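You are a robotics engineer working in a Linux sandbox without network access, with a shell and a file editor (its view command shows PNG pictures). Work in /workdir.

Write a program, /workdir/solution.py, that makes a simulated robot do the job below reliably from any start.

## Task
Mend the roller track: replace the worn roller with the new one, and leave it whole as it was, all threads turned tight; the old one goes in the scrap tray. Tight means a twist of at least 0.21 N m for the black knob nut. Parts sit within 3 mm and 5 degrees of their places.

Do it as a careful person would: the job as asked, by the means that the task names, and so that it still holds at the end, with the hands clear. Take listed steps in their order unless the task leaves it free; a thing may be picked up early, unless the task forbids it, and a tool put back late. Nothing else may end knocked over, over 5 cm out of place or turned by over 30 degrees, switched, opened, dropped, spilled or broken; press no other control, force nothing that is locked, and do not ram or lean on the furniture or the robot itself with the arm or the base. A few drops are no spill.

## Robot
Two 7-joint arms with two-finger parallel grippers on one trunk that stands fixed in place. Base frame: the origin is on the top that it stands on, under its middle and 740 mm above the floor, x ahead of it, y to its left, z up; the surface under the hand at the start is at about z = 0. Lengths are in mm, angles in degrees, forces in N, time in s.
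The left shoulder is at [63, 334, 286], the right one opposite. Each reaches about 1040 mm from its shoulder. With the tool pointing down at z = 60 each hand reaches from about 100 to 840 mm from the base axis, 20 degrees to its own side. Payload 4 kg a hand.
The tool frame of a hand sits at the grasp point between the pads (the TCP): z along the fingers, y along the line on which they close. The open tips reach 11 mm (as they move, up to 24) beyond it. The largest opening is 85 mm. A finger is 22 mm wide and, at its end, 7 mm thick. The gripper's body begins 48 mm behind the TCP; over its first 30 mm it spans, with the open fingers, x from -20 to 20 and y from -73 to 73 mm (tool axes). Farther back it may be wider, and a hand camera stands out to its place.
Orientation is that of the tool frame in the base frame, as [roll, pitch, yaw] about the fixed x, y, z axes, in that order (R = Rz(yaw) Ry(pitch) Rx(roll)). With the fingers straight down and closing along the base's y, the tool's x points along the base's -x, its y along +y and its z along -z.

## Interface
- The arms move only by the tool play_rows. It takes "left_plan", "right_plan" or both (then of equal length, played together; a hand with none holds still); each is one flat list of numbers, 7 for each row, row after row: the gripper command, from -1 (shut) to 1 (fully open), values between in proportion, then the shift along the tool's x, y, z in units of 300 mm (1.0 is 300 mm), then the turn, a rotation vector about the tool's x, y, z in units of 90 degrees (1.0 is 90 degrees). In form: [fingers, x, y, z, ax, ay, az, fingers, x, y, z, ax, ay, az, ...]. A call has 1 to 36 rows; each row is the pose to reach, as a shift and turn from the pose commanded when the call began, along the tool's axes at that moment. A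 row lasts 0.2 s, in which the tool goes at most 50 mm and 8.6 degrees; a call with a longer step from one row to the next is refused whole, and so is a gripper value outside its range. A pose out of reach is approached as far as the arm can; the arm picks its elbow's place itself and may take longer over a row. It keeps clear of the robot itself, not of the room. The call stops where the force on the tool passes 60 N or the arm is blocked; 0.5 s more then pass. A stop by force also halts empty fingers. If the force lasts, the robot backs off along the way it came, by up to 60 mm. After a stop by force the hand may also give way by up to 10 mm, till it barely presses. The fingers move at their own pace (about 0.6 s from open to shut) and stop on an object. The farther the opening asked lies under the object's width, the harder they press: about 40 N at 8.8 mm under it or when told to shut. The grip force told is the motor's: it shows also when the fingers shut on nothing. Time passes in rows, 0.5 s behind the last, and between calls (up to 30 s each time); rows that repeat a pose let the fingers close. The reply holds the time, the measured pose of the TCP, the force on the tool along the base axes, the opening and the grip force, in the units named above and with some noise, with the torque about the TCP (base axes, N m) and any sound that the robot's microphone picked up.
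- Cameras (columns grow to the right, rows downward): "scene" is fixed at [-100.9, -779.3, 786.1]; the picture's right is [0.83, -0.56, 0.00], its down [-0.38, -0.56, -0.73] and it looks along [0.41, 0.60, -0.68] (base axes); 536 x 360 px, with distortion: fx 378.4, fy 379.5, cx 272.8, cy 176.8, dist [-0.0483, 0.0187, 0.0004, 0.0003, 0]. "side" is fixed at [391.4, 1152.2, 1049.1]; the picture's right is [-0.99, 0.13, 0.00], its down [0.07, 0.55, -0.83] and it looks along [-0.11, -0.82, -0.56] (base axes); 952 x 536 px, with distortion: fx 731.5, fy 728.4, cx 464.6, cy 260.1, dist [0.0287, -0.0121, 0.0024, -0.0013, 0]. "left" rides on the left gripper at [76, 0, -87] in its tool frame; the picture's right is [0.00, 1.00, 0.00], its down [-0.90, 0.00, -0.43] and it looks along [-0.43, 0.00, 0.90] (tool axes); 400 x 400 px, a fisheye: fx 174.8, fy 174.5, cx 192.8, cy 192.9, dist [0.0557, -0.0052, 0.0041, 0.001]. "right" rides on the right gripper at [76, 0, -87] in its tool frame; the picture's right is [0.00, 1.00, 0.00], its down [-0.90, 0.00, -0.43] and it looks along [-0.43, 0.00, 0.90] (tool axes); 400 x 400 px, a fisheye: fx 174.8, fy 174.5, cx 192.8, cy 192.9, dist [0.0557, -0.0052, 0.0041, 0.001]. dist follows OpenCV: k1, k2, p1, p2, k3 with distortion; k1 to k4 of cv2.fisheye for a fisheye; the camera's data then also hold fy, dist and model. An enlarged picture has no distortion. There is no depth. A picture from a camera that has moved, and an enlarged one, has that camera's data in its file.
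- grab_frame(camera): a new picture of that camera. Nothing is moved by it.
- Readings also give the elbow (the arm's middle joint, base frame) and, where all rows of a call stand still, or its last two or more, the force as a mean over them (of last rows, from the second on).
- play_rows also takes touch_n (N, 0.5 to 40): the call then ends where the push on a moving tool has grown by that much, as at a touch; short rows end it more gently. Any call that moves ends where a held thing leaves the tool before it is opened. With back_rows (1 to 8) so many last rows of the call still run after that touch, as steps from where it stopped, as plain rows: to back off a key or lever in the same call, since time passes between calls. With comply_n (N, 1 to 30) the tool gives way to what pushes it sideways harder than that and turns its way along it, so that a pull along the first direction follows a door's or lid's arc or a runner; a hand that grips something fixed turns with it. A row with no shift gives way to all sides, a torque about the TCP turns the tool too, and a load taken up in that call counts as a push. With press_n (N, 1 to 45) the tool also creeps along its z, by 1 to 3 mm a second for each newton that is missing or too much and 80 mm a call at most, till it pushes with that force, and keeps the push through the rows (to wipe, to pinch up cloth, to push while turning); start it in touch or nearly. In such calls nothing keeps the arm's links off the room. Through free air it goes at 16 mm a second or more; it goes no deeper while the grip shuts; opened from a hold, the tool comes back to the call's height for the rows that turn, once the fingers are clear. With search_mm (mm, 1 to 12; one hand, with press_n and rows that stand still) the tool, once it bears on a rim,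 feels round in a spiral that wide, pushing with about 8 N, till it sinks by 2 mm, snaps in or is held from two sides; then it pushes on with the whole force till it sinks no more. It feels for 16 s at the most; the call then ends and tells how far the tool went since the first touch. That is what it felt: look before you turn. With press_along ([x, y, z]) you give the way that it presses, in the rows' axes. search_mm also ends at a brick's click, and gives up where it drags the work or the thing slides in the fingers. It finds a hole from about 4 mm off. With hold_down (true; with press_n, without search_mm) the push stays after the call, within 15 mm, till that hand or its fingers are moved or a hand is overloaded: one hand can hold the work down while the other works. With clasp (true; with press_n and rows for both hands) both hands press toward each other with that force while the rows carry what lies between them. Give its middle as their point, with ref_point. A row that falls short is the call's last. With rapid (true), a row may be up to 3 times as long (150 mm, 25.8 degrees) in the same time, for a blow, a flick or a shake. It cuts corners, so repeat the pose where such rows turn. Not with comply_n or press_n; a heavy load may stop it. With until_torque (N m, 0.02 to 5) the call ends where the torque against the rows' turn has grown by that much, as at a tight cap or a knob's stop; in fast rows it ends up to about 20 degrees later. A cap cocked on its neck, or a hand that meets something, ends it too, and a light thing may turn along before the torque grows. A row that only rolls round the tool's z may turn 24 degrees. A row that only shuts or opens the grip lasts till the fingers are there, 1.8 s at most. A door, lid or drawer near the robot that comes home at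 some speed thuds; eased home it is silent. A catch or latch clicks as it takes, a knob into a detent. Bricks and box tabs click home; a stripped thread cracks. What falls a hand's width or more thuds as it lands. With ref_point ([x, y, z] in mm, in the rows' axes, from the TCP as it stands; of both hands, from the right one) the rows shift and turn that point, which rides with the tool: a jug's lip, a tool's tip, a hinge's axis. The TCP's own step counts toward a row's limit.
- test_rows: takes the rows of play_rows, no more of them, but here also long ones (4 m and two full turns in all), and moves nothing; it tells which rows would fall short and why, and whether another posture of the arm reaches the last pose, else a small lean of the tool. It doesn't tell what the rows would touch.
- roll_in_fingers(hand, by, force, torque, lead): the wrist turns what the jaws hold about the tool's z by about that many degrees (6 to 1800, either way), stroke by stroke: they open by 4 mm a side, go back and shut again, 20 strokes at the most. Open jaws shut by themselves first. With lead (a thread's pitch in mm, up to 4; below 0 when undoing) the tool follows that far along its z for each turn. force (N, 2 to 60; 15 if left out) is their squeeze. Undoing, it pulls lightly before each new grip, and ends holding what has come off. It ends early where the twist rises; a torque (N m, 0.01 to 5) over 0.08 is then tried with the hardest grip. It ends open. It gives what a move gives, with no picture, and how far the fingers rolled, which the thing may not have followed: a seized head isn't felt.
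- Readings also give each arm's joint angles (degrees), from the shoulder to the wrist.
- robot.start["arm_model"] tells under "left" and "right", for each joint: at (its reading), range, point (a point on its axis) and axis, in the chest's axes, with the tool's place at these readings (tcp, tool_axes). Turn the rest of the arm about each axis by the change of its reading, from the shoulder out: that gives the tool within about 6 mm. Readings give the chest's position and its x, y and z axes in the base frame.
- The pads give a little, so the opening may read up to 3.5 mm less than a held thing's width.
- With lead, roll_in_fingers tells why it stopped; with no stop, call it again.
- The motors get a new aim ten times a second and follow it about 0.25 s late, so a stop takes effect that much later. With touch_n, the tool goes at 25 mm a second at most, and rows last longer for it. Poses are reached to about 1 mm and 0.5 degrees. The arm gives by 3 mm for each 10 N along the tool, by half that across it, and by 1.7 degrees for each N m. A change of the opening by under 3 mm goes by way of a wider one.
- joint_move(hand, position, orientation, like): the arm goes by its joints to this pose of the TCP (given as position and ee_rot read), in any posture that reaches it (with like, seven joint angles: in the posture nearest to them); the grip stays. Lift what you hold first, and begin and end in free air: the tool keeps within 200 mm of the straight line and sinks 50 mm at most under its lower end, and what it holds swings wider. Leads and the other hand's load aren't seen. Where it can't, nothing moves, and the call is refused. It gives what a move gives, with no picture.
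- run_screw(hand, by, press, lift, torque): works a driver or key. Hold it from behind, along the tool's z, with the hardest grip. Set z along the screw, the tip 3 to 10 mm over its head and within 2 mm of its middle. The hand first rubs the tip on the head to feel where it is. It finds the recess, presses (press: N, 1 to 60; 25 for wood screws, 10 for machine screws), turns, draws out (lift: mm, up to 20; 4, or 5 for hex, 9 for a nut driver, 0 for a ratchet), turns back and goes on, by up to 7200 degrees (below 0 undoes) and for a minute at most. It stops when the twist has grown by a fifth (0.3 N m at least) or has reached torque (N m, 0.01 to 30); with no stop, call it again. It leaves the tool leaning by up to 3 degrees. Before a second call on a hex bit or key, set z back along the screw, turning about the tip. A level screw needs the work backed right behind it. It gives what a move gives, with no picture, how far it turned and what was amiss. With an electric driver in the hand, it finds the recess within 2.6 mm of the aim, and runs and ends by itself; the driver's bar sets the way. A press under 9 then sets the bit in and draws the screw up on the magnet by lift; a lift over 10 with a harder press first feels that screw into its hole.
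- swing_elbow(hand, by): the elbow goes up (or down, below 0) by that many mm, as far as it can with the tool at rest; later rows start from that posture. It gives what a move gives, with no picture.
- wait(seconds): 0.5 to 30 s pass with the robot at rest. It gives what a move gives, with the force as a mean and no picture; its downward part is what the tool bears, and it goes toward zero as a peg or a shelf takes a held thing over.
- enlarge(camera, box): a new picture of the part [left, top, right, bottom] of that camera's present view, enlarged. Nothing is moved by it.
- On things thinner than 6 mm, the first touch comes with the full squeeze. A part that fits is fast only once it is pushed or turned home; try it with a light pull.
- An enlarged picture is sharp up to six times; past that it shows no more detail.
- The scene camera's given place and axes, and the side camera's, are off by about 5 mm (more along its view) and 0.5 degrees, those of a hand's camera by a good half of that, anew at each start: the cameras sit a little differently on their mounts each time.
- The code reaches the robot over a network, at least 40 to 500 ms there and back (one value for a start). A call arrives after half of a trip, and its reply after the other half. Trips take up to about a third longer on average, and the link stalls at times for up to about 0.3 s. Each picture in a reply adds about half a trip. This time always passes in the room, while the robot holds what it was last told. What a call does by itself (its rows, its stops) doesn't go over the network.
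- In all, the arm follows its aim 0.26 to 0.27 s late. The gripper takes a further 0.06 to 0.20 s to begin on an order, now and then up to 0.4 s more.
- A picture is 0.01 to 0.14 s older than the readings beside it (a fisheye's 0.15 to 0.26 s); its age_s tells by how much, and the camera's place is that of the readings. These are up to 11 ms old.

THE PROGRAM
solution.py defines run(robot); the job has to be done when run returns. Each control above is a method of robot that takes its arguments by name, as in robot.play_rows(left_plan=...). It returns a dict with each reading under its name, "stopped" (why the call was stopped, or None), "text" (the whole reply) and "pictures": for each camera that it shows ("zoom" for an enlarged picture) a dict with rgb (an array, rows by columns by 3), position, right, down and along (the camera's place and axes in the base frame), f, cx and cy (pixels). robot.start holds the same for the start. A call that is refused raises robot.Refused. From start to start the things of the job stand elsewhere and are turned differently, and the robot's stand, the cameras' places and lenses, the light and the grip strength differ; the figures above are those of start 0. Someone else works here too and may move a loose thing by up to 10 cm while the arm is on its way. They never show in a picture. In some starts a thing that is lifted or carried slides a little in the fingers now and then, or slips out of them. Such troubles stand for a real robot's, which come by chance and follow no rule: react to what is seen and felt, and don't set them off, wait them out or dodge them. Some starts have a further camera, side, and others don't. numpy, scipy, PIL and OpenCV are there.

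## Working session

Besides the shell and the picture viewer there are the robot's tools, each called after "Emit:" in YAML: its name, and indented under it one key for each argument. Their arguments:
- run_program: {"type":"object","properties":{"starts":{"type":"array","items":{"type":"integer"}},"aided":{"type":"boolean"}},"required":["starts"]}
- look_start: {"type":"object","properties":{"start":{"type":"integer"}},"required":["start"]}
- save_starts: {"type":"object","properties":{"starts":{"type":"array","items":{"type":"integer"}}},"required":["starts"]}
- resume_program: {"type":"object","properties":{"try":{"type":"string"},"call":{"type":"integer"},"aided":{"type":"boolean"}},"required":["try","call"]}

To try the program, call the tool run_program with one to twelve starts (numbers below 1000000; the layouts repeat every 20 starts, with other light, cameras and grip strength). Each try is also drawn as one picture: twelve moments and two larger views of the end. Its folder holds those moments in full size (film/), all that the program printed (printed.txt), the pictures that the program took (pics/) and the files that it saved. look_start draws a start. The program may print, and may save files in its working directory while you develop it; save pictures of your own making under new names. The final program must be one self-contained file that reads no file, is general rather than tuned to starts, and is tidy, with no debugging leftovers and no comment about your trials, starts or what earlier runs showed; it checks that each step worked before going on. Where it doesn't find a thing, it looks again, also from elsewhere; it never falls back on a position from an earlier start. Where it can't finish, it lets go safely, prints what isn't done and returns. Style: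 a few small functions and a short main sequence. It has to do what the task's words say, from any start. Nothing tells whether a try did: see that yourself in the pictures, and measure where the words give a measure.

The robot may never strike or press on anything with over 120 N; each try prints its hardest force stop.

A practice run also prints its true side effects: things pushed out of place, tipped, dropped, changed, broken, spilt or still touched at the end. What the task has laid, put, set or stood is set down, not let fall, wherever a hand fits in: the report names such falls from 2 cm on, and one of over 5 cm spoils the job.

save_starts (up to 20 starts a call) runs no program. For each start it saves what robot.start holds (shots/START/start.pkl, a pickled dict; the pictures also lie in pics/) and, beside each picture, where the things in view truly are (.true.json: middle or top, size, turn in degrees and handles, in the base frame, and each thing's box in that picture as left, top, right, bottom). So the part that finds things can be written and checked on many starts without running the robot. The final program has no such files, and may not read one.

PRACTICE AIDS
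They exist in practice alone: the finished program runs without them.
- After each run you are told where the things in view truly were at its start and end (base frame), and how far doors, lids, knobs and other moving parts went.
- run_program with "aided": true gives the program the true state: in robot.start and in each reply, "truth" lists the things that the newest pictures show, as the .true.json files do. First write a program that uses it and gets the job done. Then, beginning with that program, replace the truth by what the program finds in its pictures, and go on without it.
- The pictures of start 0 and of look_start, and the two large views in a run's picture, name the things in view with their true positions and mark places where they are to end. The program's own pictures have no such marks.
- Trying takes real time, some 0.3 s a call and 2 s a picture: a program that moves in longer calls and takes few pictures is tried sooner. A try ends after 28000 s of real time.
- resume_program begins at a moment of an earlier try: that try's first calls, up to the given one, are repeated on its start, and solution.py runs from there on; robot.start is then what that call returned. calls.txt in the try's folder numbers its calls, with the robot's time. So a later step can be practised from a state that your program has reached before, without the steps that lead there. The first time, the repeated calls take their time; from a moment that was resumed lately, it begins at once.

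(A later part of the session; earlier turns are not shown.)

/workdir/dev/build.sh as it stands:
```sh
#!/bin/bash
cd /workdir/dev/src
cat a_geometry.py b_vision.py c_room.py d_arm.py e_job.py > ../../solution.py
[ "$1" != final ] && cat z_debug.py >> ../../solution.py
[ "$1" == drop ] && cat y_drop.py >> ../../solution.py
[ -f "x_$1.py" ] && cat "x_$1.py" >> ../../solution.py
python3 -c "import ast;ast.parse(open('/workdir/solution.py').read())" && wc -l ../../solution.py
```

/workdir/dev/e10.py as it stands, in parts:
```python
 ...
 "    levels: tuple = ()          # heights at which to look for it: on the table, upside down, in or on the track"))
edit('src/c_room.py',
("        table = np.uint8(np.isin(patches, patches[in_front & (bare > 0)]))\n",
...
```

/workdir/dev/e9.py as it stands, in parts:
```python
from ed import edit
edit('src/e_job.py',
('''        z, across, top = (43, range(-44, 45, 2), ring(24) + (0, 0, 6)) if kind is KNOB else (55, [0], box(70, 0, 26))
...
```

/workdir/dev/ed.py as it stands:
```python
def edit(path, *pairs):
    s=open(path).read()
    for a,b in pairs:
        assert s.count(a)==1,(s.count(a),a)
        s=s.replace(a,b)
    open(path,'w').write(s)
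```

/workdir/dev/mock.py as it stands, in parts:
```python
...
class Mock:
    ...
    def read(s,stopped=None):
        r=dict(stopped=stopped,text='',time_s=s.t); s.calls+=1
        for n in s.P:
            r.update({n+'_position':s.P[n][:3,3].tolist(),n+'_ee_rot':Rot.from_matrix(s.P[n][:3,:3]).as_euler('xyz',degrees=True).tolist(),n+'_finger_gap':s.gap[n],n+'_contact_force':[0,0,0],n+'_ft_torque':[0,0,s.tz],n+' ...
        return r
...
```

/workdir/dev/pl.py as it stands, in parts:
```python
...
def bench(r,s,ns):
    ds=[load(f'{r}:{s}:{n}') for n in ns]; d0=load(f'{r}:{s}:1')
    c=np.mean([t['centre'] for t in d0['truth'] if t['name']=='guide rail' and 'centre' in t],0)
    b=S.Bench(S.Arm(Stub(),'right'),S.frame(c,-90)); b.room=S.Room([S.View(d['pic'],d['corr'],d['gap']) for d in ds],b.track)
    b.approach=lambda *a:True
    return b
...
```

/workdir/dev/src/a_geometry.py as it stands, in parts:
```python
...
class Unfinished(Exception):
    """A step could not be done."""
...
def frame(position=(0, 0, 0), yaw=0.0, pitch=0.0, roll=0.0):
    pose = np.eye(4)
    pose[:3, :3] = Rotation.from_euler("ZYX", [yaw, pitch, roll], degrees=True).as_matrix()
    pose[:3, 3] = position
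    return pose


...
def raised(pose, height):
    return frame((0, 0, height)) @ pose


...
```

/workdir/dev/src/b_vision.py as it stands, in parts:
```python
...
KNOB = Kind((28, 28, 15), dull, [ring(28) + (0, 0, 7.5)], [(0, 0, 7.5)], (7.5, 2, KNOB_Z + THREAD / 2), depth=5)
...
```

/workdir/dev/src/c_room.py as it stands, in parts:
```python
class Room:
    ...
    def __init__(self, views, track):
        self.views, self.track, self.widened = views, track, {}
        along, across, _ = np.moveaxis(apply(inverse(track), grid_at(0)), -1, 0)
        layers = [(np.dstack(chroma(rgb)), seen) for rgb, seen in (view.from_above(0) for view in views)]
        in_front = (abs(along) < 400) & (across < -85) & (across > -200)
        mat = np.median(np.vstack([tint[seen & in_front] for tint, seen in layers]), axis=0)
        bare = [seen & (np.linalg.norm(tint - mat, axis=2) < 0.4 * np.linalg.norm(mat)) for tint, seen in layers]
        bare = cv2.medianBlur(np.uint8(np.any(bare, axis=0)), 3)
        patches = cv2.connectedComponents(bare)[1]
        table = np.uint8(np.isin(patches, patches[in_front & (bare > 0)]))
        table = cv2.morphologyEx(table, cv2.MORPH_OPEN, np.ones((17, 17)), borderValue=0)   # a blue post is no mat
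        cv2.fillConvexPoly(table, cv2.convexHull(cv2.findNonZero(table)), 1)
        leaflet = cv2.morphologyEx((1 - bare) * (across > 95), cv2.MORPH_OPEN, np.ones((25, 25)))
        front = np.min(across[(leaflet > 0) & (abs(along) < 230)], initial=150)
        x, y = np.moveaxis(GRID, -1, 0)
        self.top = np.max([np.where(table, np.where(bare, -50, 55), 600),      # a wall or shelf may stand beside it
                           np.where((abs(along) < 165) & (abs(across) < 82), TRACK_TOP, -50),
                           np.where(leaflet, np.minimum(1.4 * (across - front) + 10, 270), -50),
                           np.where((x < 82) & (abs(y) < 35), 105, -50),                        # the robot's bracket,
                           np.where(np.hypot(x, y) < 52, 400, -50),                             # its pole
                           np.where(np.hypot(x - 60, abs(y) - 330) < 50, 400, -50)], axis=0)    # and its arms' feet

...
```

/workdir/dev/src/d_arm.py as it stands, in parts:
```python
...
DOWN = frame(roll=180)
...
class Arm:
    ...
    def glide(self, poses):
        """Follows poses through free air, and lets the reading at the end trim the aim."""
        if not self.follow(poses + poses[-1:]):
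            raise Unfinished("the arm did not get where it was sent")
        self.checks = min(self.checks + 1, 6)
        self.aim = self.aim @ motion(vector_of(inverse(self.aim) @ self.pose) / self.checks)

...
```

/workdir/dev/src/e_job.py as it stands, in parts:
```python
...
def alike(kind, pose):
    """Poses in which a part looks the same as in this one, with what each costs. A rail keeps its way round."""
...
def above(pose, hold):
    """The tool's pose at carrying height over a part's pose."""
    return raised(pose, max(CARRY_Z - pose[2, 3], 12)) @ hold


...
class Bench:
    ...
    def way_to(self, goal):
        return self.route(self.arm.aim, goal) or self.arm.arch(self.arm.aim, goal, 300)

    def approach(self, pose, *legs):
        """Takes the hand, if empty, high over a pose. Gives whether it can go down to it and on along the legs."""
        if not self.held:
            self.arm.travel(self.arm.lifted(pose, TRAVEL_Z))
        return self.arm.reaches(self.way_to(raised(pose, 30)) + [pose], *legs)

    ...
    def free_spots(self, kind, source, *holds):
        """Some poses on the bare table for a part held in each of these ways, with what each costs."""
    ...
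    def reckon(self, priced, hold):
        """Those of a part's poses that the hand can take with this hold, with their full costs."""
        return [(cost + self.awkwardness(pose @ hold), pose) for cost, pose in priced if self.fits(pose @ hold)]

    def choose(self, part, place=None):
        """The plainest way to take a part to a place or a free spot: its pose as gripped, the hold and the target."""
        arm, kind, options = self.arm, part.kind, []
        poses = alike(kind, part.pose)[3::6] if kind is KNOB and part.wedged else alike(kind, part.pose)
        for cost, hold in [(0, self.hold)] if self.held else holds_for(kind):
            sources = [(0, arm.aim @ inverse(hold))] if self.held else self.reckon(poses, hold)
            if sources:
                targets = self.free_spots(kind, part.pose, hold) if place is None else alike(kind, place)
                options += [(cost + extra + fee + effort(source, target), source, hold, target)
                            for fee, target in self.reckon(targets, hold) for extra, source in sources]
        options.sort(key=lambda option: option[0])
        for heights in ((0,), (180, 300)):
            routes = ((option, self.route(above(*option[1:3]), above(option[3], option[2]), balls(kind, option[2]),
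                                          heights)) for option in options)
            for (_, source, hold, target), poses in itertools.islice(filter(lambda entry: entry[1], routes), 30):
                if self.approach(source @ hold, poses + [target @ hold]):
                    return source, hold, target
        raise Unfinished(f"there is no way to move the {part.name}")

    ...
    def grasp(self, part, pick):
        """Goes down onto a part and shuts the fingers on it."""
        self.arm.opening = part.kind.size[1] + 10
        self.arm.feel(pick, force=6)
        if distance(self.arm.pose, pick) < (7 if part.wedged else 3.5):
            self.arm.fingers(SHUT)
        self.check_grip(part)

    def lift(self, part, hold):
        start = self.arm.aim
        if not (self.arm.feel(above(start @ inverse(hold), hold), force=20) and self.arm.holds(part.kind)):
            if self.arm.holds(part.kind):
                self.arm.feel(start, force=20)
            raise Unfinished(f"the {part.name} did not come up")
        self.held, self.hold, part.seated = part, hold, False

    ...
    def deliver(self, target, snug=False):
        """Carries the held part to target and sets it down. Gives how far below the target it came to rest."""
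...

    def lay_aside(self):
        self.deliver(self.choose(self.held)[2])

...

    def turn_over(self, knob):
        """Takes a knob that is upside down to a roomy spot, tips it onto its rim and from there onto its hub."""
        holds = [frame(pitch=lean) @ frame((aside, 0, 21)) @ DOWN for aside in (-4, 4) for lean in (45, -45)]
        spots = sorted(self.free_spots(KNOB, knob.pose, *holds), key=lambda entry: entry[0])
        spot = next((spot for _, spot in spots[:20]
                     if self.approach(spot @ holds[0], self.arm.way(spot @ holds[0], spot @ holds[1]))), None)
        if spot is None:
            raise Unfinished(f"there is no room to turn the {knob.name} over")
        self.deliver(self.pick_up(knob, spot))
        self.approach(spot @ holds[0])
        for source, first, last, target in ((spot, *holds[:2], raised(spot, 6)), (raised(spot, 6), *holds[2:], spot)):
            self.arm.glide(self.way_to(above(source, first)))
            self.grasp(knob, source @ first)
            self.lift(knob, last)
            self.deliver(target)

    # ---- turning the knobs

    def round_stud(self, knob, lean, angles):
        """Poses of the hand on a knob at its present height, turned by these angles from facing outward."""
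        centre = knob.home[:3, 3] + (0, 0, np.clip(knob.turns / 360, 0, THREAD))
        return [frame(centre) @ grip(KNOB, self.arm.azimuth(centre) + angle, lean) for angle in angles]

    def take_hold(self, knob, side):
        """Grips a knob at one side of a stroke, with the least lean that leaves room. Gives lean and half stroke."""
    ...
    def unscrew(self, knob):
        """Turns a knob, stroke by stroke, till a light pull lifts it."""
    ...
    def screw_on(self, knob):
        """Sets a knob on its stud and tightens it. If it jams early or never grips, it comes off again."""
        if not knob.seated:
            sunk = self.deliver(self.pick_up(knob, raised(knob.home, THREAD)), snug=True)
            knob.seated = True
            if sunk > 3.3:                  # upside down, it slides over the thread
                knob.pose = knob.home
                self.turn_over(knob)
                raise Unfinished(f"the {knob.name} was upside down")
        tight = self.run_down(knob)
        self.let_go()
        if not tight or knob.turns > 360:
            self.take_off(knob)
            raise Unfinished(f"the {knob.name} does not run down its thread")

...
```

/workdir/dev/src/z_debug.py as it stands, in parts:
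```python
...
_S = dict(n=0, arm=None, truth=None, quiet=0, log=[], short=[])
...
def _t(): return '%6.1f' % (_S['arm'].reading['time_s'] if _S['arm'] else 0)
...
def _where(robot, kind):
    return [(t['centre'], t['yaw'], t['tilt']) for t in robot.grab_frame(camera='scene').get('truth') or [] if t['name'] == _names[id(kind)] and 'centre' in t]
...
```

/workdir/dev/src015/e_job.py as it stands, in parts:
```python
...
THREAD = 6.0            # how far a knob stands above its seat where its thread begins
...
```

View /tmp/m1.png

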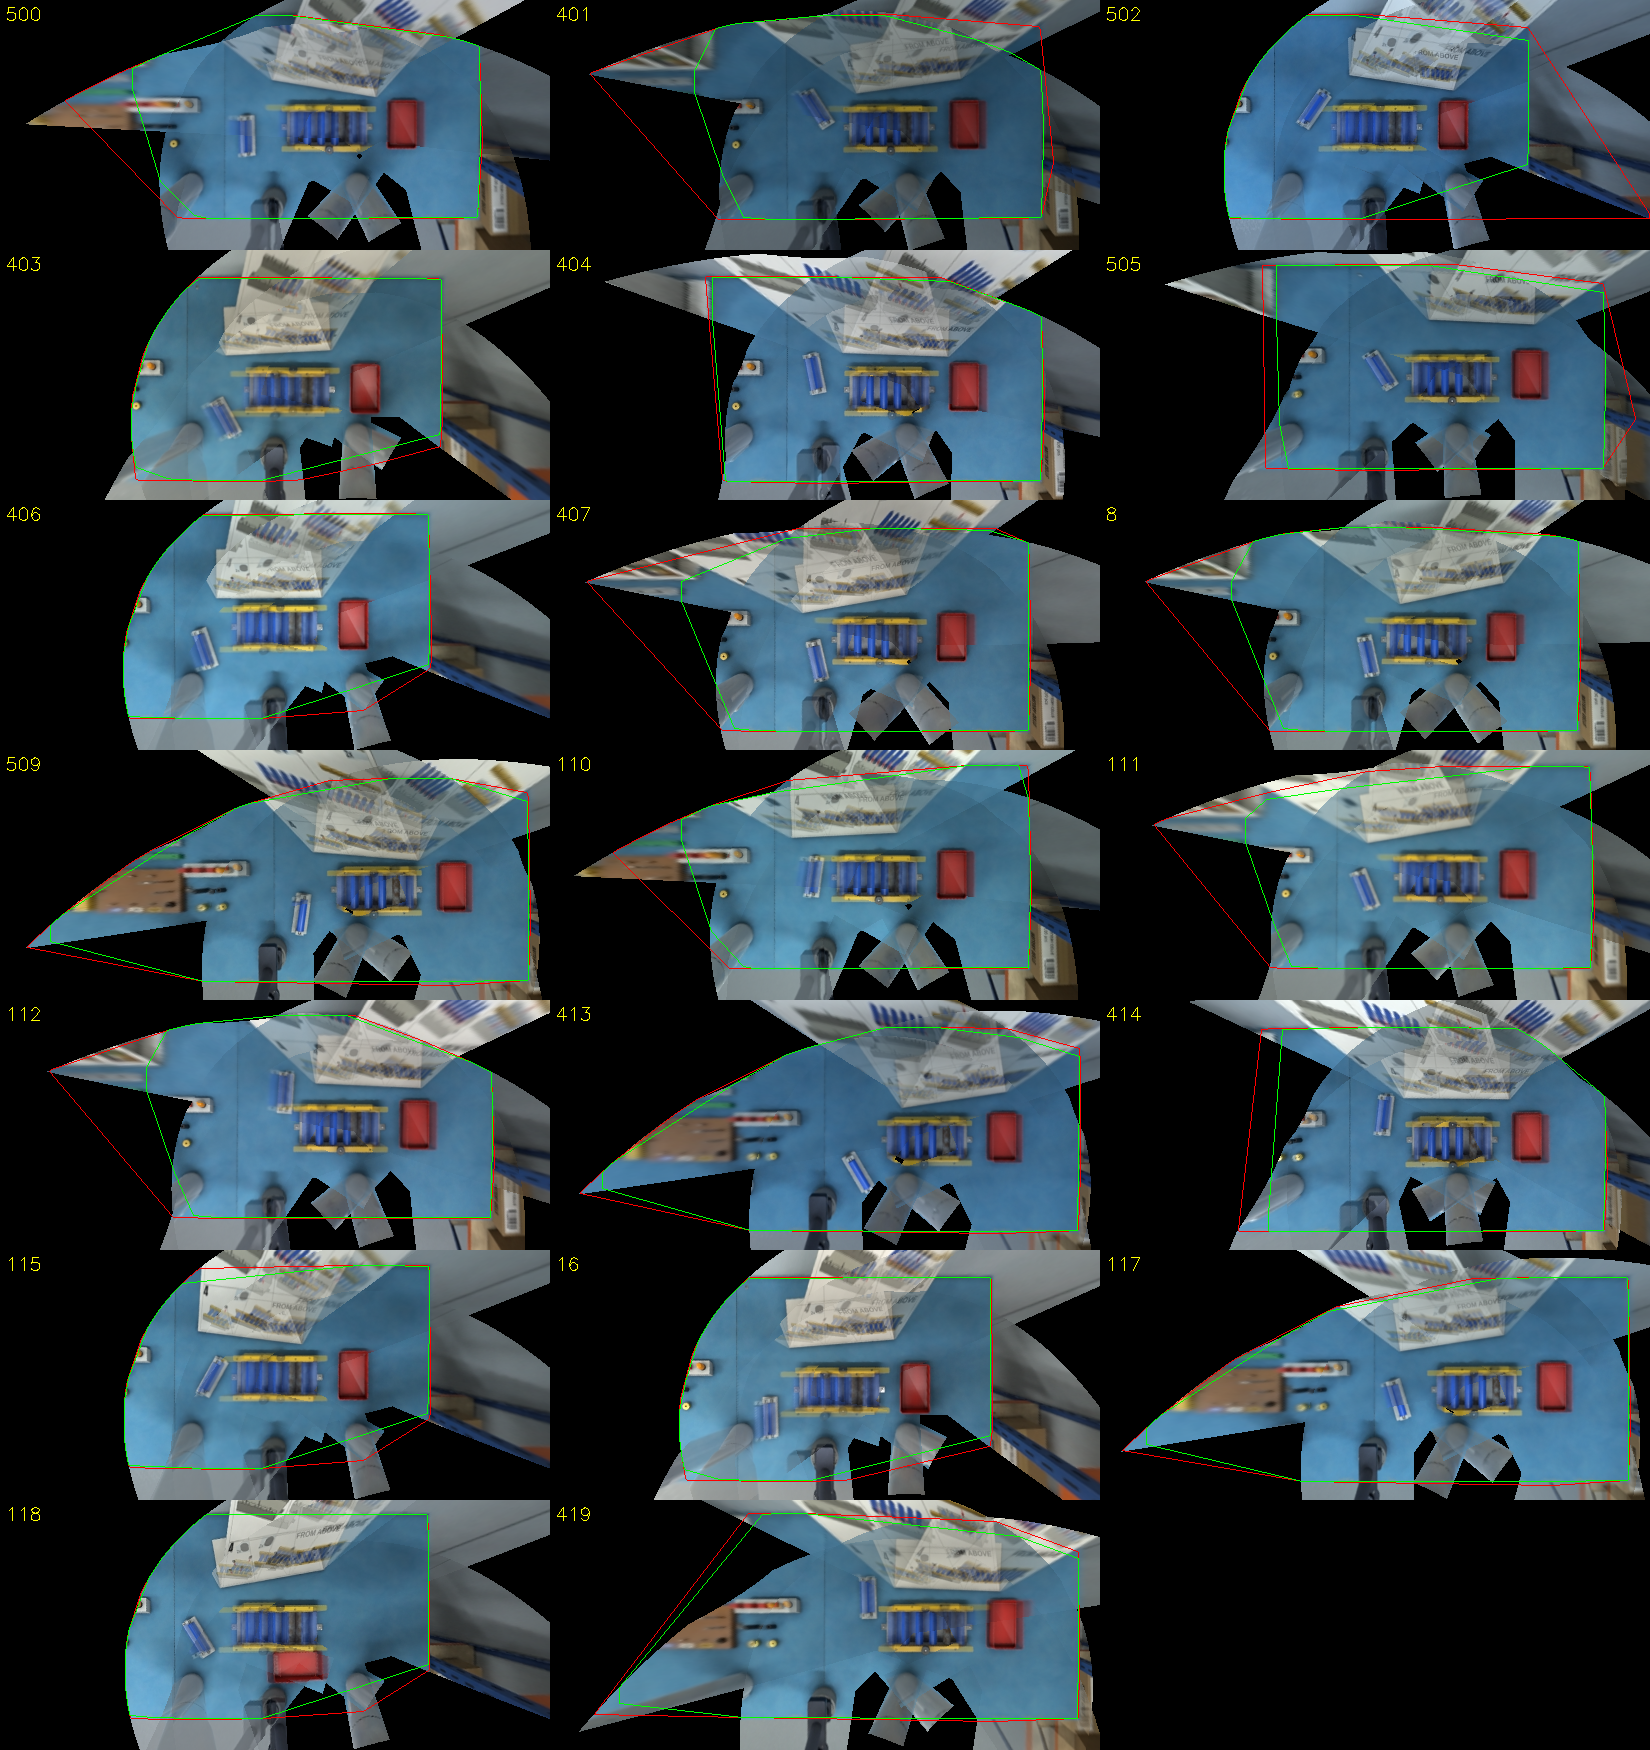

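```bash
cd /workdir/dev; cat > e11.py <<'E'
from ed import edit
edit('src/c_room.py',
("        cv2.fillConvexPoly(table, cv2.convexHull(cv2.findNonZero(table)), 1)\n",
 "        cv2.rectangle(table, cv2.boundingRect(table), 1, cv2.FILLED)\n"))
s=open('src/e_job.py').read()
a=s.index('    def turn_over(self, knob):'); b=s.index('    # ---- turning the knobs')
s=s[:a]+'''    def tip(self, knob, poses, first, last, *later):
        """Grips a knob with one hold and lays it aside as if it had another, which tips it by the difference."""
        for _, source in sorted(self.reckon(poses, first), key=lambda entry: entry[0]):
            if self.approach(source @ first):
                self.arm.glide(self.way_to(above(source, first)))
                self.grasp(knob, source @ first)
                self.lift(knob, last)
                return self.lay_aside(*later)
        raise Unfinished(f"there is no room to turn the {knob.name} over")

    def turn_over(self, knob):
        """Tips a knob that is upside down from its stud onto its rim, and from there onto its hub."""
        holds = [frame((0, 0, height), pitch=lean) @ frame((aside, 0, 20)) @ DOWN
                 for lean, aside, height in ((50, -4, 0), (-40, -4, 6.5), (25, 4, 6.5), (-45, 4, 2))]
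        self.tip(knob, alike(KNOB, knob.home), *holds[:3])
        self.tip(knob, [(0, knob.pose)], *holds[2:])

'''+s[b:]
open('src/e_job.py','w').write(s)
edit('src/e_job.py',
('''    def choose(self, part, place=None):
        """The plainest way to take a part to a place or a free spot: its pose as gripped, the hold and the target."""
''','''    def choose(self, part, place, *later):
        """The plainest way to take a part to a place, or else to a free spot that also has room for later holds.

        Gives its pose as gripped, the hold and the target.
        """
'''),
("self.free_spots(kind, part.pose, hold) if place","self.free_spots(kind, part.pose, hold, *later) if place"),
('''    def lay_aside(self):
        self.deliver(self.choose(self.held)[2])''','''    def lay_aside(self, *later):
        self.deliver(self.choose(self.held, None, *later)[2])'''),
("                knob.pose = knob.home\n                self.turn_over(knob)","                self.turn_over(knob)"))
E
python3 e11.py; cat > src/x_flip.py <<'E'

# ======================= DEV ONLY: capsize a knob on purpose, then go on as usual =======================
_list = list_steps
def list_steps(bench):
    steps = _list(bench); k = int(np.sum(bench.arm.robot.start['pictures']['scene']['rgb'])) % 2 if FAR is None else FAR; knob = steps[k][1]
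    def capsize(knob):
        home = knob.home; bench.unscrew(knob); bench.deliver(raised(bench.choose(knob, home)[2], THREAD), snug=True); knob.home = raised(home, THREAD)
        try: bench.turn_over(knob)
        finally: knob.home = home
        _S['short'].append(_t() + ' capsized ' + knob.name + str(_where(bench.arm.robot, KNOB)))
    def report(knob): _S['short'].append(_t() + ' end ' + str(_where(bench.arm.robot, KNOB)))
    return [(capsize, knob), steps[9 - k], (report, knob)]
FAR = None
E
./build.sh flip; cat mock.py
```

```text
1153 ../../solution.py
"""A crude kinematic stand-in for the robot: only for catching Python errors and looking at plans."""
import sys,os,importlib.util,itertools; sys.path.insert(0,'/workdir/dev')
import numpy as np,cv2
from cam import load; from tr import truth
spec=importlib.util.spec_from_file_location('sol','/workdir/solution.py'); S=importlib.util.module_from_spec(spec); sys.modules['sol']=S; spec.loader.exec_module(S)
from scipy.spatial.transform import Rotation as Rot
class Refused(Exception): pass
class Mock:
    Refused=Refused
    def __init__(s,k):
        s.start=d=load(k); s.t=0; s.calls=0
        s.P={n:S.frame(d[n+'_position'],*d[n+'_ee_rot'][::-1]) for n in ('left','right')}
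        s.cmd=dict(s.P); s.gap={'left':85,'right':85}; s.held=None; s.tz=0
        s.mount={n:S.inverse(s.P[n])@S.View(d['pictures'][n]).pose for n in s.P}
        T=truth(k); s.obj=[]; c=np.mean([t['centre'] for t in T if t['name']=='black knob nut'],0); s.c=c
        add=lambda name,solid,col,pose,w=0:s.obj.append(dict(name=name,solid=solid,col=col,pose=pose,w=w,turn=0))
        add('frame',S.box(320,154,20),(120,120,125),S.frame((c[0],c[1],10),-90))
        for y in (-68,68):
            add('wall',S.box(320,18,20)+(0,0,6),(150,150,150),S.frame((c[0]+y,c[1],30),-90))
            add('rail',S.RAIL.solids[0],(190,160,50),S.frame((c[0]+y,c[1],54),-90),18)
            add('knob',np.vstack([S.ring(28)+(0,0,7.5),S.ring(26)+(0,0,0)]),(45,45,48),S.frame((c[0]+y,c[1],69.5),-90),27); s.obj[-1]['home']=s.obj[-1]['pose']
        add('mat',S.box(880,2000,0),(75,120,148),S.frame((325,c[1]+390,-0.01))); s.obj[-1]['low']=2
        add('other',S.box(250,400,30),(150,110,80),S.frame((280,c[1]+700,15)))
        for y in S.SLOTS: add('roller',S.ROLLER.solids[0],(80,72,66) if y==-75 else (50,85,175),S.frame((c[0],c[1]+y,36)),28)
        for t in T:
            if t['name']=='roller' and t['centre'][2]<32:
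                add('roller',S.ROLLER.solids[0],(50,85,175),S.frame(t['centre'],t['yaw']+90),28); add('rest',S.box(160,60,8),(170,170,175),S.frame((*t['centre'][:2],4),t['yaw']+90))
            if t['name']=='leaflet': add('leaflet',np.array([(x,y,z) for x in(-210,210) for y,z in((-96,0),(96,0),(96,265))],float),(220,220,215),S.frame((*t['centre'][:2],0),t['yaw']))
        tr=[t for t in T if t['name']=='scrap tray'] or [dict(centre=(c[0]+10,c[1]-300),yaw=-90)]
        add('tray',S.box(180,110,4),(170,50,50),S.frame((*tr[0]['centre'][:2],33),tr[0]['yaw']+90)); s.obj[-1]['low']=1
    def read(s,stopped=None):
        r=dict(stopped=stopped,text='',time_s=s.t); s.calls+=1
        for n in s.P:
            r.update({n+'_position':s.P[n][:3,3].tolist(),n+'_ee_rot':Rot.from_matrix(s.P[n][:3,:3]).as_euler('xyz',degrees=True).tolist(),n+'_finger_gap':s.gap[n],n+'_contact_force':[0,0,0],n+'_ft_torque':[0,0,s.tz],n+'_joint angles':[np.degrees(np.arctan2(s.P[n][1,3]+330,s.P[n][0,3]-60))]*7})
        return r
    def wait(s,seconds): s.t+=seconds+.3; return s.read()
    def joint_move(s,hand,position,orientation,like): s.P[hand]=s.cmd[hand]=S.frame(position,*orientation[::-1]); s.t+=8; return s.read()
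    def test_rows(s,**k): assert len(list(k.values())[0])<=36*7; return dict(text='every row is in reach')
    def play_rows(s,left_plan=None,right_plan=None,touch_n=None,until_torque=None,press_n=None,**k):
        n='left' if left_plan else 'right'; rows=np.reshape(left_plan or right_plan,(-1,7)); assert len(rows)<=36
        base=s.cmd[n]; last=np.eye(4); s.t+=.8
        for r in rows:
            M=S.motion(np.r_[r[1:4]*300,r[4:]*90]); d=S.vector_of(S.inverse(last)@M); last=M; s.t+=.2
            roll=np.abs(d[:5]).max()<1e-2
            if np.linalg.norm(d[:3])>50 or np.linalg.norm(d[3:])>(24 if roll else 8.6): raise Refused(str(d))
            new=base@M; dyaw=S.wrap(S.yaw_of(new)-S.yaw_of(s.cmd[n])); s.cmd[n]=s.P[n]=new; g=(r[0]+1)*42.5
            if g>10: 
                if s.held and s.held['name']=='knob' and S.distance(s.held['pose'],s.held['home'])<14 and s.held['turn']>=2160: s.held['turn']=2159; s.held['pose']=S.raised(s.held['home'],6)
                s.held=None; s.gap[n]=g; s.tz=0
            elif not s.held:
                tip=S.apply(new,(0,0,19)); o=[o for o in s.obj if o['w'] and (abs(S.apply(S.inverse(o['pose']),tip))<np.ptp(o['solid'],axis=0)/2+4).all()]
                if o: s.held=o[0]; s.rel=S.inverse(new)@o[0]['pose']
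                s.gap[n]=o[0]['w'] if o else 0
            h=s.held
            if h and h['name']=='knob' and h['turn']<2160:
                h['turn']+=dyaw; h['pose']=S.raised(h['home'],h['turn']/360); s.tz=max(0,-h['turn']*.01) if dyaw<=0 else 0
                s.P[n]=S.raised(new,(h['pose']-new@s.rel)[2,3]*.8)
                if until_torque and s.tz>until_torque: s.cmd[n]=s.P[n]; return s.read('torque')
            elif h: h['pose']=new@s.rel
        h=s.held
        if touch_n and h and s.cmd[n][2,3]<base[2,3]-10:
            s.cmd[n]=s.P[n]=S.raised(s.P[n],5); h['pose']=S.raised(h['pose'],5); return s.read('touch')
        return s.read()
    def grab_frame(s,camera):
        cam=s.P[camera]@s.mount[camera]; pic=dict(s.start['pictures'][camera],position=cam[:3,3],right=cam[:3,0],down=cam[:3,1],along=cam[:3,2]); v=S.View(pic)
        im=np.zeros((1600,1600,3),np.uint8); im[:]=(110,110,110)
        for o in sorted(s.obj,key=lambda o:-o['low'] if o.get('low') else o['pose'][2,3]):
            rays=S.apply(o['pose'],o['solid'])-v.pose[:3,3]; cs=o['solid'][cv2.convexHull((rays[:,:2]/np.maximum(-rays[:,2:],1)).astype(np.float32),returnPoints=False).ravel()]
            pts=np.vstack([np.linspace(a,b,30) for a,b in zip(cs,np.roll(cs,-1,0))]); px,_=v.project(S.apply(o['pose'],pts))
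            cv2.fillPoly(im,[(px*64+24).astype(np.int32)],o['col'],8,4)
            for h in {'rail':S.RAIL.holes,'knob':S.KNOB.holes}.get(o['name'],()):
                cv2.fillPoly(im,[(v.project(S.apply(o['pose'],S.ring(7.2)+h))[0]*64+24).astype(np.int32)],(10,10,10),8,4)
        pic['rgb']=cv2.resize(im,(400,400),interpolation=cv2.INTER_AREA); s.t+=.5; return dict(pictures={camera:pic})
if __name__=='__main__':
    for k in sys.argv[1:]:
        import time; t=time.time(); os.makedirs(f'/tmp/mock/{k}',exist_ok=True); os.chdir(f'/tmp/mock/{k}')
        m=Mock(int(k)); print('=====',k); S._S.update(n=0,log=[],short=[]); S.run(m); print('time %.0f calls %d real %.0f'%(m.t,m.calls,time.time()-t))
```

Emit:
run_program:
  starts: [502,500,503,504,513,506]
  aided: true

```text
start 502: the program ran to its end; ended at 1708 s after 564 calls; force stops 0; side effects: none; picture: runs/032_start502/film.png
truly, at the start (base frame, mm): roller middle [290.0, 115.0, 36.0], turned -90.0 degrees; roller middle [290.0, 65.0, 36.0], turned -90.0 degrees; roller middle [290.0, 15.0, 36.0], turned -90.0 degrees; roller middle [290.0, -35.0, 36.0], turned -90.0 degrees; roller middle [359.0, 240.0, 28.0], turned -124.0 degrees; roller middle [290.0, -135.0, 36.0], turned -90.0 degrees; guide rail middle [222.0, -10.0, 54.0], turned -90.0 degrees; guide rail middle [358.0, -10.0, 54.0], turned -90.0 degrees; black knob nut middle [222.0, -10.0, 70.0], turned -90.0 degrees; black knob nut middle [358.0, -10.0, 70.0], turned -90.0 degrees; worn roller middle [290.0, -85.0, 36.0], turned -90.0 degrees; scrap tray top [300.0, -310.0, 4.0], turned -90.0 degrees; roller rest middle [360.0, 240.0, 17.0], turned -124.0 degrees; leaflet middle [560.0, -121.0, 133.0], turned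 -98.0 degrees; signal lamp middle [370.0, 520.0, 45.0], turned -90.0 degrees; scrap tray middle [300.0, -310.0, 18.0], turned -90.0 degrees
truly, at the end (base frame, mm): roller middle [290.0, 115.0, 36.0], turned -90.0 degrees; roller middle [290.0, 65.0, 36.0], turned -90.0 degrees; roller middle [290.0, 15.0, 36.0], turned -90.0 degrees; roller middle [290.0, -35.0, 36.0], turned -90.0 degrees; roller middle [359.0, 240.0, 28.0], turned -124.0 degrees; roller middle [290.0, -135.0, 36.0], turned -90.0 degrees; guide rail middle [222.0, -10.0, 54.0], turned -90.0 degrees; guide rail middle [358.0, -10.0, 54.0], turned -90.0 degrees; black knob nut middle [222.0, -10.0, 70.0], turned -90.0 degrees; black knob nut middle [358.0, -10.0, 69.0], turned 5.0 degrees; worn roller middle [290.0, -85.0, 36.0], turned -90.0 degrees; scrap tray top [300.0, -310.0, 4.0], turned -90.0 degrees; roller rest middle [360.0, 240.0, 17.0], turned -124.0 degrees; thumb nut middle [225.0, 595.0, 8.0], turned -90.0 degrees; spacer sleeve middle [290.0, 600.0, 15.0], turned -90.0 degrees; signal lamp middle [370.0, 520.0, 45.0], turned -90.0 degrees
 199.6 Trouble: the arm did not get where it was sent.
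 258.6 Trouble: the arm did not get where it was sent.
 357.7 Trouble: the arm did not get where it was sent.
 453.9 Trouble: the arm did not get where it was sent.
 616.9 capsized far knob[([222.0, -10.0, 70.0], -90.0, 0), ([219.0, 279.0, 8.0], 68.0, 180)]
 676.8 Trouble: the arm did not get where it was sent.
 706.4 Trouble: the far knob is not in the fingers.
 827.5 Trouble: the far knob is not in the fingers.
 900.9 Trouble: the far knob is not in the fingers.
1028.5 Trouble: the far knob is not in the fingers.
1105.4 Trouble: the far knob is not in the fingers.
1277.7 Trouble: the far knob did not come up.
1462.6 Trouble: the far knob was upside down.
1705.8 end [([222.0, -10.0, 70.0], -90.0, 0), ([358.0, -10.0, 69.0], 5.0, 0)] 
END 1708.2 searches 2

start 500: the program ran to its end; ended at 639 s after 201 calls; force stops 0; side effects: none; picture: runs/032_start500/film.png
truly, at the start (base frame, mm): roller middle [290.0, -85.0, 36.0], turned -90.0 degrees; roller middle [290.0, -135.0, 36.0], turned -90.0 degrees; roller middle [290.0, -185.0, 36.0], turned -90.0 degrees; roller middle [290.0, -235.0, 36.0], turned -90.0 degrees; roller middle [256.0, 106.0, 28.0], turned -89.0 degrees; roller middle [290.0, -335.0, 36.0], turned -90.0 degrees; guide rail middle [222.0, -210.0, 54.0], turned -90.0 degrees; guide rail middle [358.0, -210.0, 54.0], turned -90.0 degrees; black knob nut middle [222.0, -210.0, 70.0], turned -90.0 degrees; black knob nut middle [358.0, -210.0, 70.0], turned -90.0 degrees; worn roller middle [290.0, -285.0, 36.0], turned -90.0 degrees; scrap tray top [300.0, -510.0, 4.0], turned -90.0 degrees; scrap tray middle [300.0, -510.0, 18.0], turned -90.0 degrees; leaflet middle [537.0, -214.0, 133.0], turned -99.0 degrees
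truly, at the end (base frame, mm): roller middle [290.0, -85.0, 36.0], turned -90.0 degrees; roller middle [290.0, -135.0, 36.0], turned -90.0 degrees; roller middle [290.0, -185.0, 36.0], turned -90.0 degrees; roller middle [290.0, -235.0, 36.0], turned -90.0 degrees; roller middle [256.0, 106.0, 28.0], turned -89.0 degrees; roller middle [290.0, -335.0, 36.0], turned -90.0 degrees; guide rail middle [222.0, -210.0, 54.0], turned -90.0 degrees; guide rail middle [358.0, -210.0, 54.0], turned -90.0 degrees; black knob nut middle [222.0, -210.0, 70.0], turned -90.0 degrees; black knob nut middle [358.0, -210.0, 69.0], turned -151.0 degrees; worn roller middle [290.0, -285.0, 36.0], turned -90.0 degrees; scrap tray top [300.0, -510.0, 4.0], turned -90.0 degrees; scrap tray middle [300.0, -510.0, 18.0], turned -90.0 degrees
 255.1 capsized far knob[([222.0, -210.0, 70.0], -90.0, 0), ([350.0, -680.0, 8.0], -23.0, 180)]
 430.9 Trouble: the far knob was upside down.
 637.1 end [([222.0, -210.0, 70.0], -90.0, 0), ([358.0, -210.0, 69.0], -151.0, 0)] 
END  639.2 searches 2

start 503: the program ran to its end; ended at 1321 s after 495 calls; force stops 0; side effects: none; picture: runs/032_start503/film.png
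truly, at the start (base frame, mm): roller middle [240.0, 65.0, 36.0], turned -90.0 degrees; roller middle [240.0, 15.0, 36.0], turned -90.0 degrees; roller middle [240.0, -35.0, 36.0], turned -90.0 degrees; roller middle [240.0, -85.0, 36.0], turned -90.0 degrees; roller middle [129.0, 192.0, 28.0], turned -61.0 degrees; roller middle [240.0, -185.0, 36.0], turned -90.0 degrees; guide rail middle [172.0, -60.0, 54.0], turned -90.0 degrees; guide rail middle [308.0, -60.0, 54.0], turned -90.0 degrees; black knob nut middle [172.0, -60.0, 70.0], turned -90.0 degrees; black knob nut middle [308.0, -60.0, 70.0], turned -90.0 degrees; worn roller middle [240.0, -135.0, 36.0], turned -90.0 degrees; scrap tray top [250.0, -360.0, 4.0], turned -90.0 degrees; leaflet middle [482.0, -10.0, 133.0], turned -87.0 degrees; scrap tray middle [250.0, -360.0, 18.0], turned -90.0 degrees
truly, at the end (base frame, mm): roller middle [240.0, 65.0, 36.0], turned -90.0 degrees; roller middle [240.0, 15.0, 36.0], turned -90.0 degrees; roller middle [240.0, -35.0, 36.0], turned -90.0 degrees; roller middle [240.0, -85.0, 36.0], turned -90.0 degrees; roller middle [129.0, 192.0, 28.0], turned -61.0 degrees; roller middle [240.0, -185.0, 36.0], turned -90.0 degrees; guide rail middle [172.0, -60.0, 54.0], turned -90.0 degrees; guide rail middle [308.0, -60.0, 54.0], turned -90.0 degrees; black knob nut middle [172.0, -60.0, 70.0], turned -151.0 degrees; black knob nut middle [308.0, -60.0, 70.0], turned -90.0 degrees; worn roller middle [240.0, -135.0, 36.0], turned -90.0 degrees; scrap tray top [250.0, -360.0, 4.0], turned -90.0 degrees; roller rest middle [128.0, 192.0, 17.0], turned -61.0 degrees; leaflet middle [482.0, -10.0, 133.0], turned -87.0 degrees; scrap tray middle [250.0, -360.0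, 18.0], turned -90.0 degrees; contact head middle [320.0, 570.0, 29.0], turned -90.0 degrees
 185.7 Trouble: the near knob did not come up.
 299.2 capsized near knob[([255.0, -584.0, 8.0], -156.0, 180), ([308.0, -60.0, 70.0], -90.0, 0)]
 364.0 Trouble: the near knob is not in the fingers.
 444.6 Trouble: the near knob is not in the fingers.
 550.7 Trouble: the near knob is not in the fingers.
 656.2 Trouble: the near knob is not in the fingers.
 764.2 Trouble: the near knob is not in the fingers.
 876.8 Trouble: the near knob is not in the fingers.
 988.7 Trouble: the near knob is not in the fingers.
1100.8 Trouble: the near knob is not in the fingers.
1206.9 Trouble: the near knob is not in the fingers.
1318.3 Trouble: the near knob is not in the fingers.
1320.9 Stopped, as a step went wrong again and again. Not done: screw on the near knob, report the near knob. 
END 1320.9 searches 0

start 504: the program ran to its end; ended at 556 s after 187 calls; force stops 0; side effects: none; picture: runs/032_start504/film.png
truly, at the start (base frame, mm): roller middle [240.0, -135.0, 36.0], turned -90.0 degrees; roller middle [240.0, -185.0, 36.0], turned -90.0 degrees; roller middle [240.0, -235.0, 36.0], turned -90.0 degrees; roller middle [240.0, -285.0, 36.0], turned -90.0 degrees; roller middle [303.0, 35.0, 28.0], turned -79.0 degrees; roller middle [240.0, -385.0, 36.0], turned -90.0 degrees; guide rail middle [172.0, -260.0, 54.0], turned -90.0 degrees; guide rail middle [308.0, -260.0, 54.0], turned -90.0 degrees; black knob nut middle [172.0, -260.0, 70.0], turned -90.0 degrees; black knob nut middle [308.0, -260.0, 70.0], turned -90.0 degrees; worn roller middle [240.0, -335.0, 36.0], turned -90.0 degrees; scrap tray top [250.0, -560.0, 4.0], turned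 -90.0 degrees; leaflet middle [474.0, -287.0, 133.0], turned -92.0 degrees; roller rest middle [303.0, 36.0, 17.0], turned -79.0 degrees; scrap tray middle [250.0, -560.0, 18.0], turned -90.0 degrees; signal lamp middle [320.0, 270.0, 45.0], turned -90.0 degrees
truly, at the end (base frame, mm): roller middle [240.0, -135.0, 36.0], turned -90.0 degrees; roller middle [240.0, -185.0, 36.0], turned -90.0 degrees; roller middle [240.0, -235.0, 36.0], turned -90.0 degrees; roller middle [240.0, -285.0, 36.0], turned -90.0 degrees; roller middle [303.0, 35.0, 28.0], turned -79.0 degrees; roller middle [240.0, -385.0, 36.0], turned -90.0 degrees; guide rail middle [172.0, -260.0, 54.0], turned -90.0 degrees; guide rail middle [308.0, -260.0, 54.0], turned -90.0 degrees; black knob nut middle [172.0, -260.0, 70.0], turned -90.0 degrees; black knob nut middle [308.0, -260.0, 69.0], turned -66.0 degrees; worn roller middle [240.0, -335.0, 36.0], turned -90.0 degrees; scrap tray top [250.0, -560.0, 4.0], turned -90.0 degrees; scrap tray middle [250.0, -560.0, 18.0], turned -90.0 degrees; leaflet middle [474.0, -287.0, 133.0], turned -92.0 degrees
 246.7 capsized far knob[([172.0, -260.0, 70.0], -90.0, 0), ([302.0, -728.0, 8.0], -112.0, 180)]
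 362.9 Trouble: the far knob was upside down.
 554.7 end [([172.0, -260.0, 70.0], -90.0, 0), ([308.0, -260.0, 69.0], -66.0, 0)] 
END  556.1 searches 1

start 513: the program ran to its end; ended at 698 s after 227 calls; force stops 0; side effects: none; picture: runs/032_start513/film.png
truly, at the start (base frame, mm): roller middle [240.0, -285.0, 36.0], turned -90.0 degrees; roller middle [240.0, -335.0, 36.0], turned -90.0 degrees; roller middle [240.0, -385.0, 36.0], turned -90.0 degrees; roller middle [240.0, -435.0, 36.0], turned -90.0 degrees; roller middle [112.0, -135.0, 28.0], turned -59.0 degrees; roller middle [240.0, -535.0, 36.0], turned -90.0 degrees; guide rail middle [172.0, -410.0, 54.0], turned -90.0 degrees; guide rail middle [308.0, -410.0, 54.0], turned -90.0 degrees; black knob nut middle [172.0, -410.0, 70.0], turned -90.0 degrees; black knob nut middle [308.0, -410.0, 70.0], turned -90.0 degrees; worn roller middle [240.0, -485.0, 36.0], turned -90.0 degrees; scrap tray top [250.0, -710.0, 4.0], turned -90.0 degrees; leaflet middle [492.0, -503.0, 133.0], turned -81.0 degrees; signal lamp middle [320.0, 120.0, 45.0], turned -90.0 degrees; contact head middle [320.0, 170.0, 29.0], turned -90.0 degrees; contact rack middle [320.0, 195.0, 17.0], turned -90.0 degrees
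truly, at the end (base frame, mm): roller middle [240.0, -285.0, 36.0], turned -90.0 degrees; roller middle [240.0, -335.0, 36.0], turned -90.0 degrees; roller middle [240.0, -385.0, 36.0], turned -90.0 degrees; roller middle [240.0, -435.0, 36.0], turned -90.0 degrees; roller middle [112.0, -135.0, 28.0], turned -59.0 degrees; roller middle [240.0, -535.0, 36.0], turned -90.0 degrees; guide rail middle [172.0, -409.0, 54.0], turned -90.0 degrees; guide rail middle [308.0, -410.0, 54.0], turned -90.0 degrees; black knob nut middle [172.0, -410.0, 69.0], turned -7.0 degrees; black knob nut middle [308.0, -410.0, 70.0], turned -90.0 degrees; worn roller middle [240.0, -485.0, 36.0], turned -90.0 degrees; scrap tray top [250.0, -710.0, 4.0], turned -90.0 degrees; roller rest middle [111.0, -134.0, 17.0], turned -59.0 degrees; signal lamp middle [320.0, 120.0, 45.0], turned -90.0 degrees; yellow cell nest middle [225.0, 742.0, 6.0], turned -90.0 degrees; blue cell nest middle [225.0, 827.0, 6.0], turned -90.0 degrees
 324.6 capsized near knob[([173.0, -871.0, 8.0], 67.0, 180), ([308.0, -410.0, 70.0], -90.0, 0)]
 445.7 Trouble: the near knob was upside down.
 695.7 end [([172.0, -410.0, 69.0], -7.0, 0), ([308.0, -410.0, 70.0], -90.0, 0)] 
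END  697.5 searches 1

start 506: the program ran to its end; ended at 1016 s after 339 calls; force stops 0; side effects: none; picture: runs/032_start506/film.png
truly, at the start (base frame, mm): roller middle [290.0, 115.0, 36.0], turned -90.0 degrees; roller middle [290.0, 65.0, 36.0], turned -90.0 degrees; roller middle [290.0, 15.0, 36.0], turned -90.0 degrees; roller middle [290.0, -35.0, 36.0], turned -90.0 degrees; roller middle [206.0, 275.0, 28.0], turned -72.0 degrees; roller middle [290.0, -135.0, 36.0], turned -90.0 degrees; guide rail middle [222.0, -10.0, 54.0], turned -90.0 degrees; guide rail middle [358.0, -10.0, 54.0], turned -90.0 degrees; black knob nut middle [222.0, -10.0, 70.0], turned -90.0 degrees; black knob nut middle [358.0, -10.0, 70.0], turned -90.0 degrees; worn roller middle [290.0, -85.0, 36.0], turned -90.0 degrees; scrap tray top [300.0, -310.0, 4.0], turned -90.0 degrees; leaflet middle [501.0, 21.0, 133.0], turned -90.0 degrees; scrap tray middle [300.0, -310.0, 18.0], turned -90.0 degrees; roller rest middle [206.0, 276.0, 17.0], turned -72.0 degrees; signal lamp middle [370.0, 520.0, 45.0], turned -90.0 degrees
truly, at the end (base frame, mm): roller middle [290.0, 115.0, 36.0], turned -90.0 degrees; roller middle [290.0, 65.0, 36.0], turned -90.0 degrees; roller middle [290.0, 15.0, 36.0], turned -90.0 degrees; roller middle [290.0, -35.0, 36.0], turned -90.0 degrees; roller middle [206.0, 275.0, 28.0], turned -72.0 degrees; roller middle [290.0, -135.0, 36.0], turned -90.0 degrees; guide rail middle [222.0, -10.0, 54.0], turned -90.0 degrees; guide rail middle [358.0, -10.0, 54.0], turned -90.0 degrees; black knob nut middle [222.0, -10.0, 70.0], turned -90.0 degrees; black knob nut middle [332.0, -560.0, 13.0], turned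 180.0 degrees; worn roller middle [290.0, -85.0, 36.0], turned -90.0 degrees; scrap tray top [300.0, -310.0, 4.0], turned -90.0 degrees; roller rest middle [206.0, 276.0, 17.0], turned -72.0 degrees; thumb nut middle [225.0, 595.0, 8.0], turned -90.0 degrees; spacer sleeve middle [290.0, 600.0, 15.0], turned -90.0 degrees; contact head middle [370.0, 620.0, 29.0], turned -90.0 degrees
 184.6 Trouble: the arm did not get where it was sent.
 243.7 Trouble: the far knob did not come up.
 340.8 Trouble: there is no way to move the far knob.
 433.0 Trouble: the far knob is not in the fingers.
 552.7 Trouble: the far knob is not in the fingers.
 645.8 Trouble: the far knob was not found.
 738.6 Trouble: the far knob was not found.
 812.7 Trouble: the far knob is not in the fingers.
 908.4 Trouble: the far knob was not found.
1005.4 Trouble: the far knob was not found.
1015.5 Stopped, as a step went wrong again and again. Not done: capsize the far knob, screw on the far knob, report the far knob. 
END 1015.5 searches 1
```

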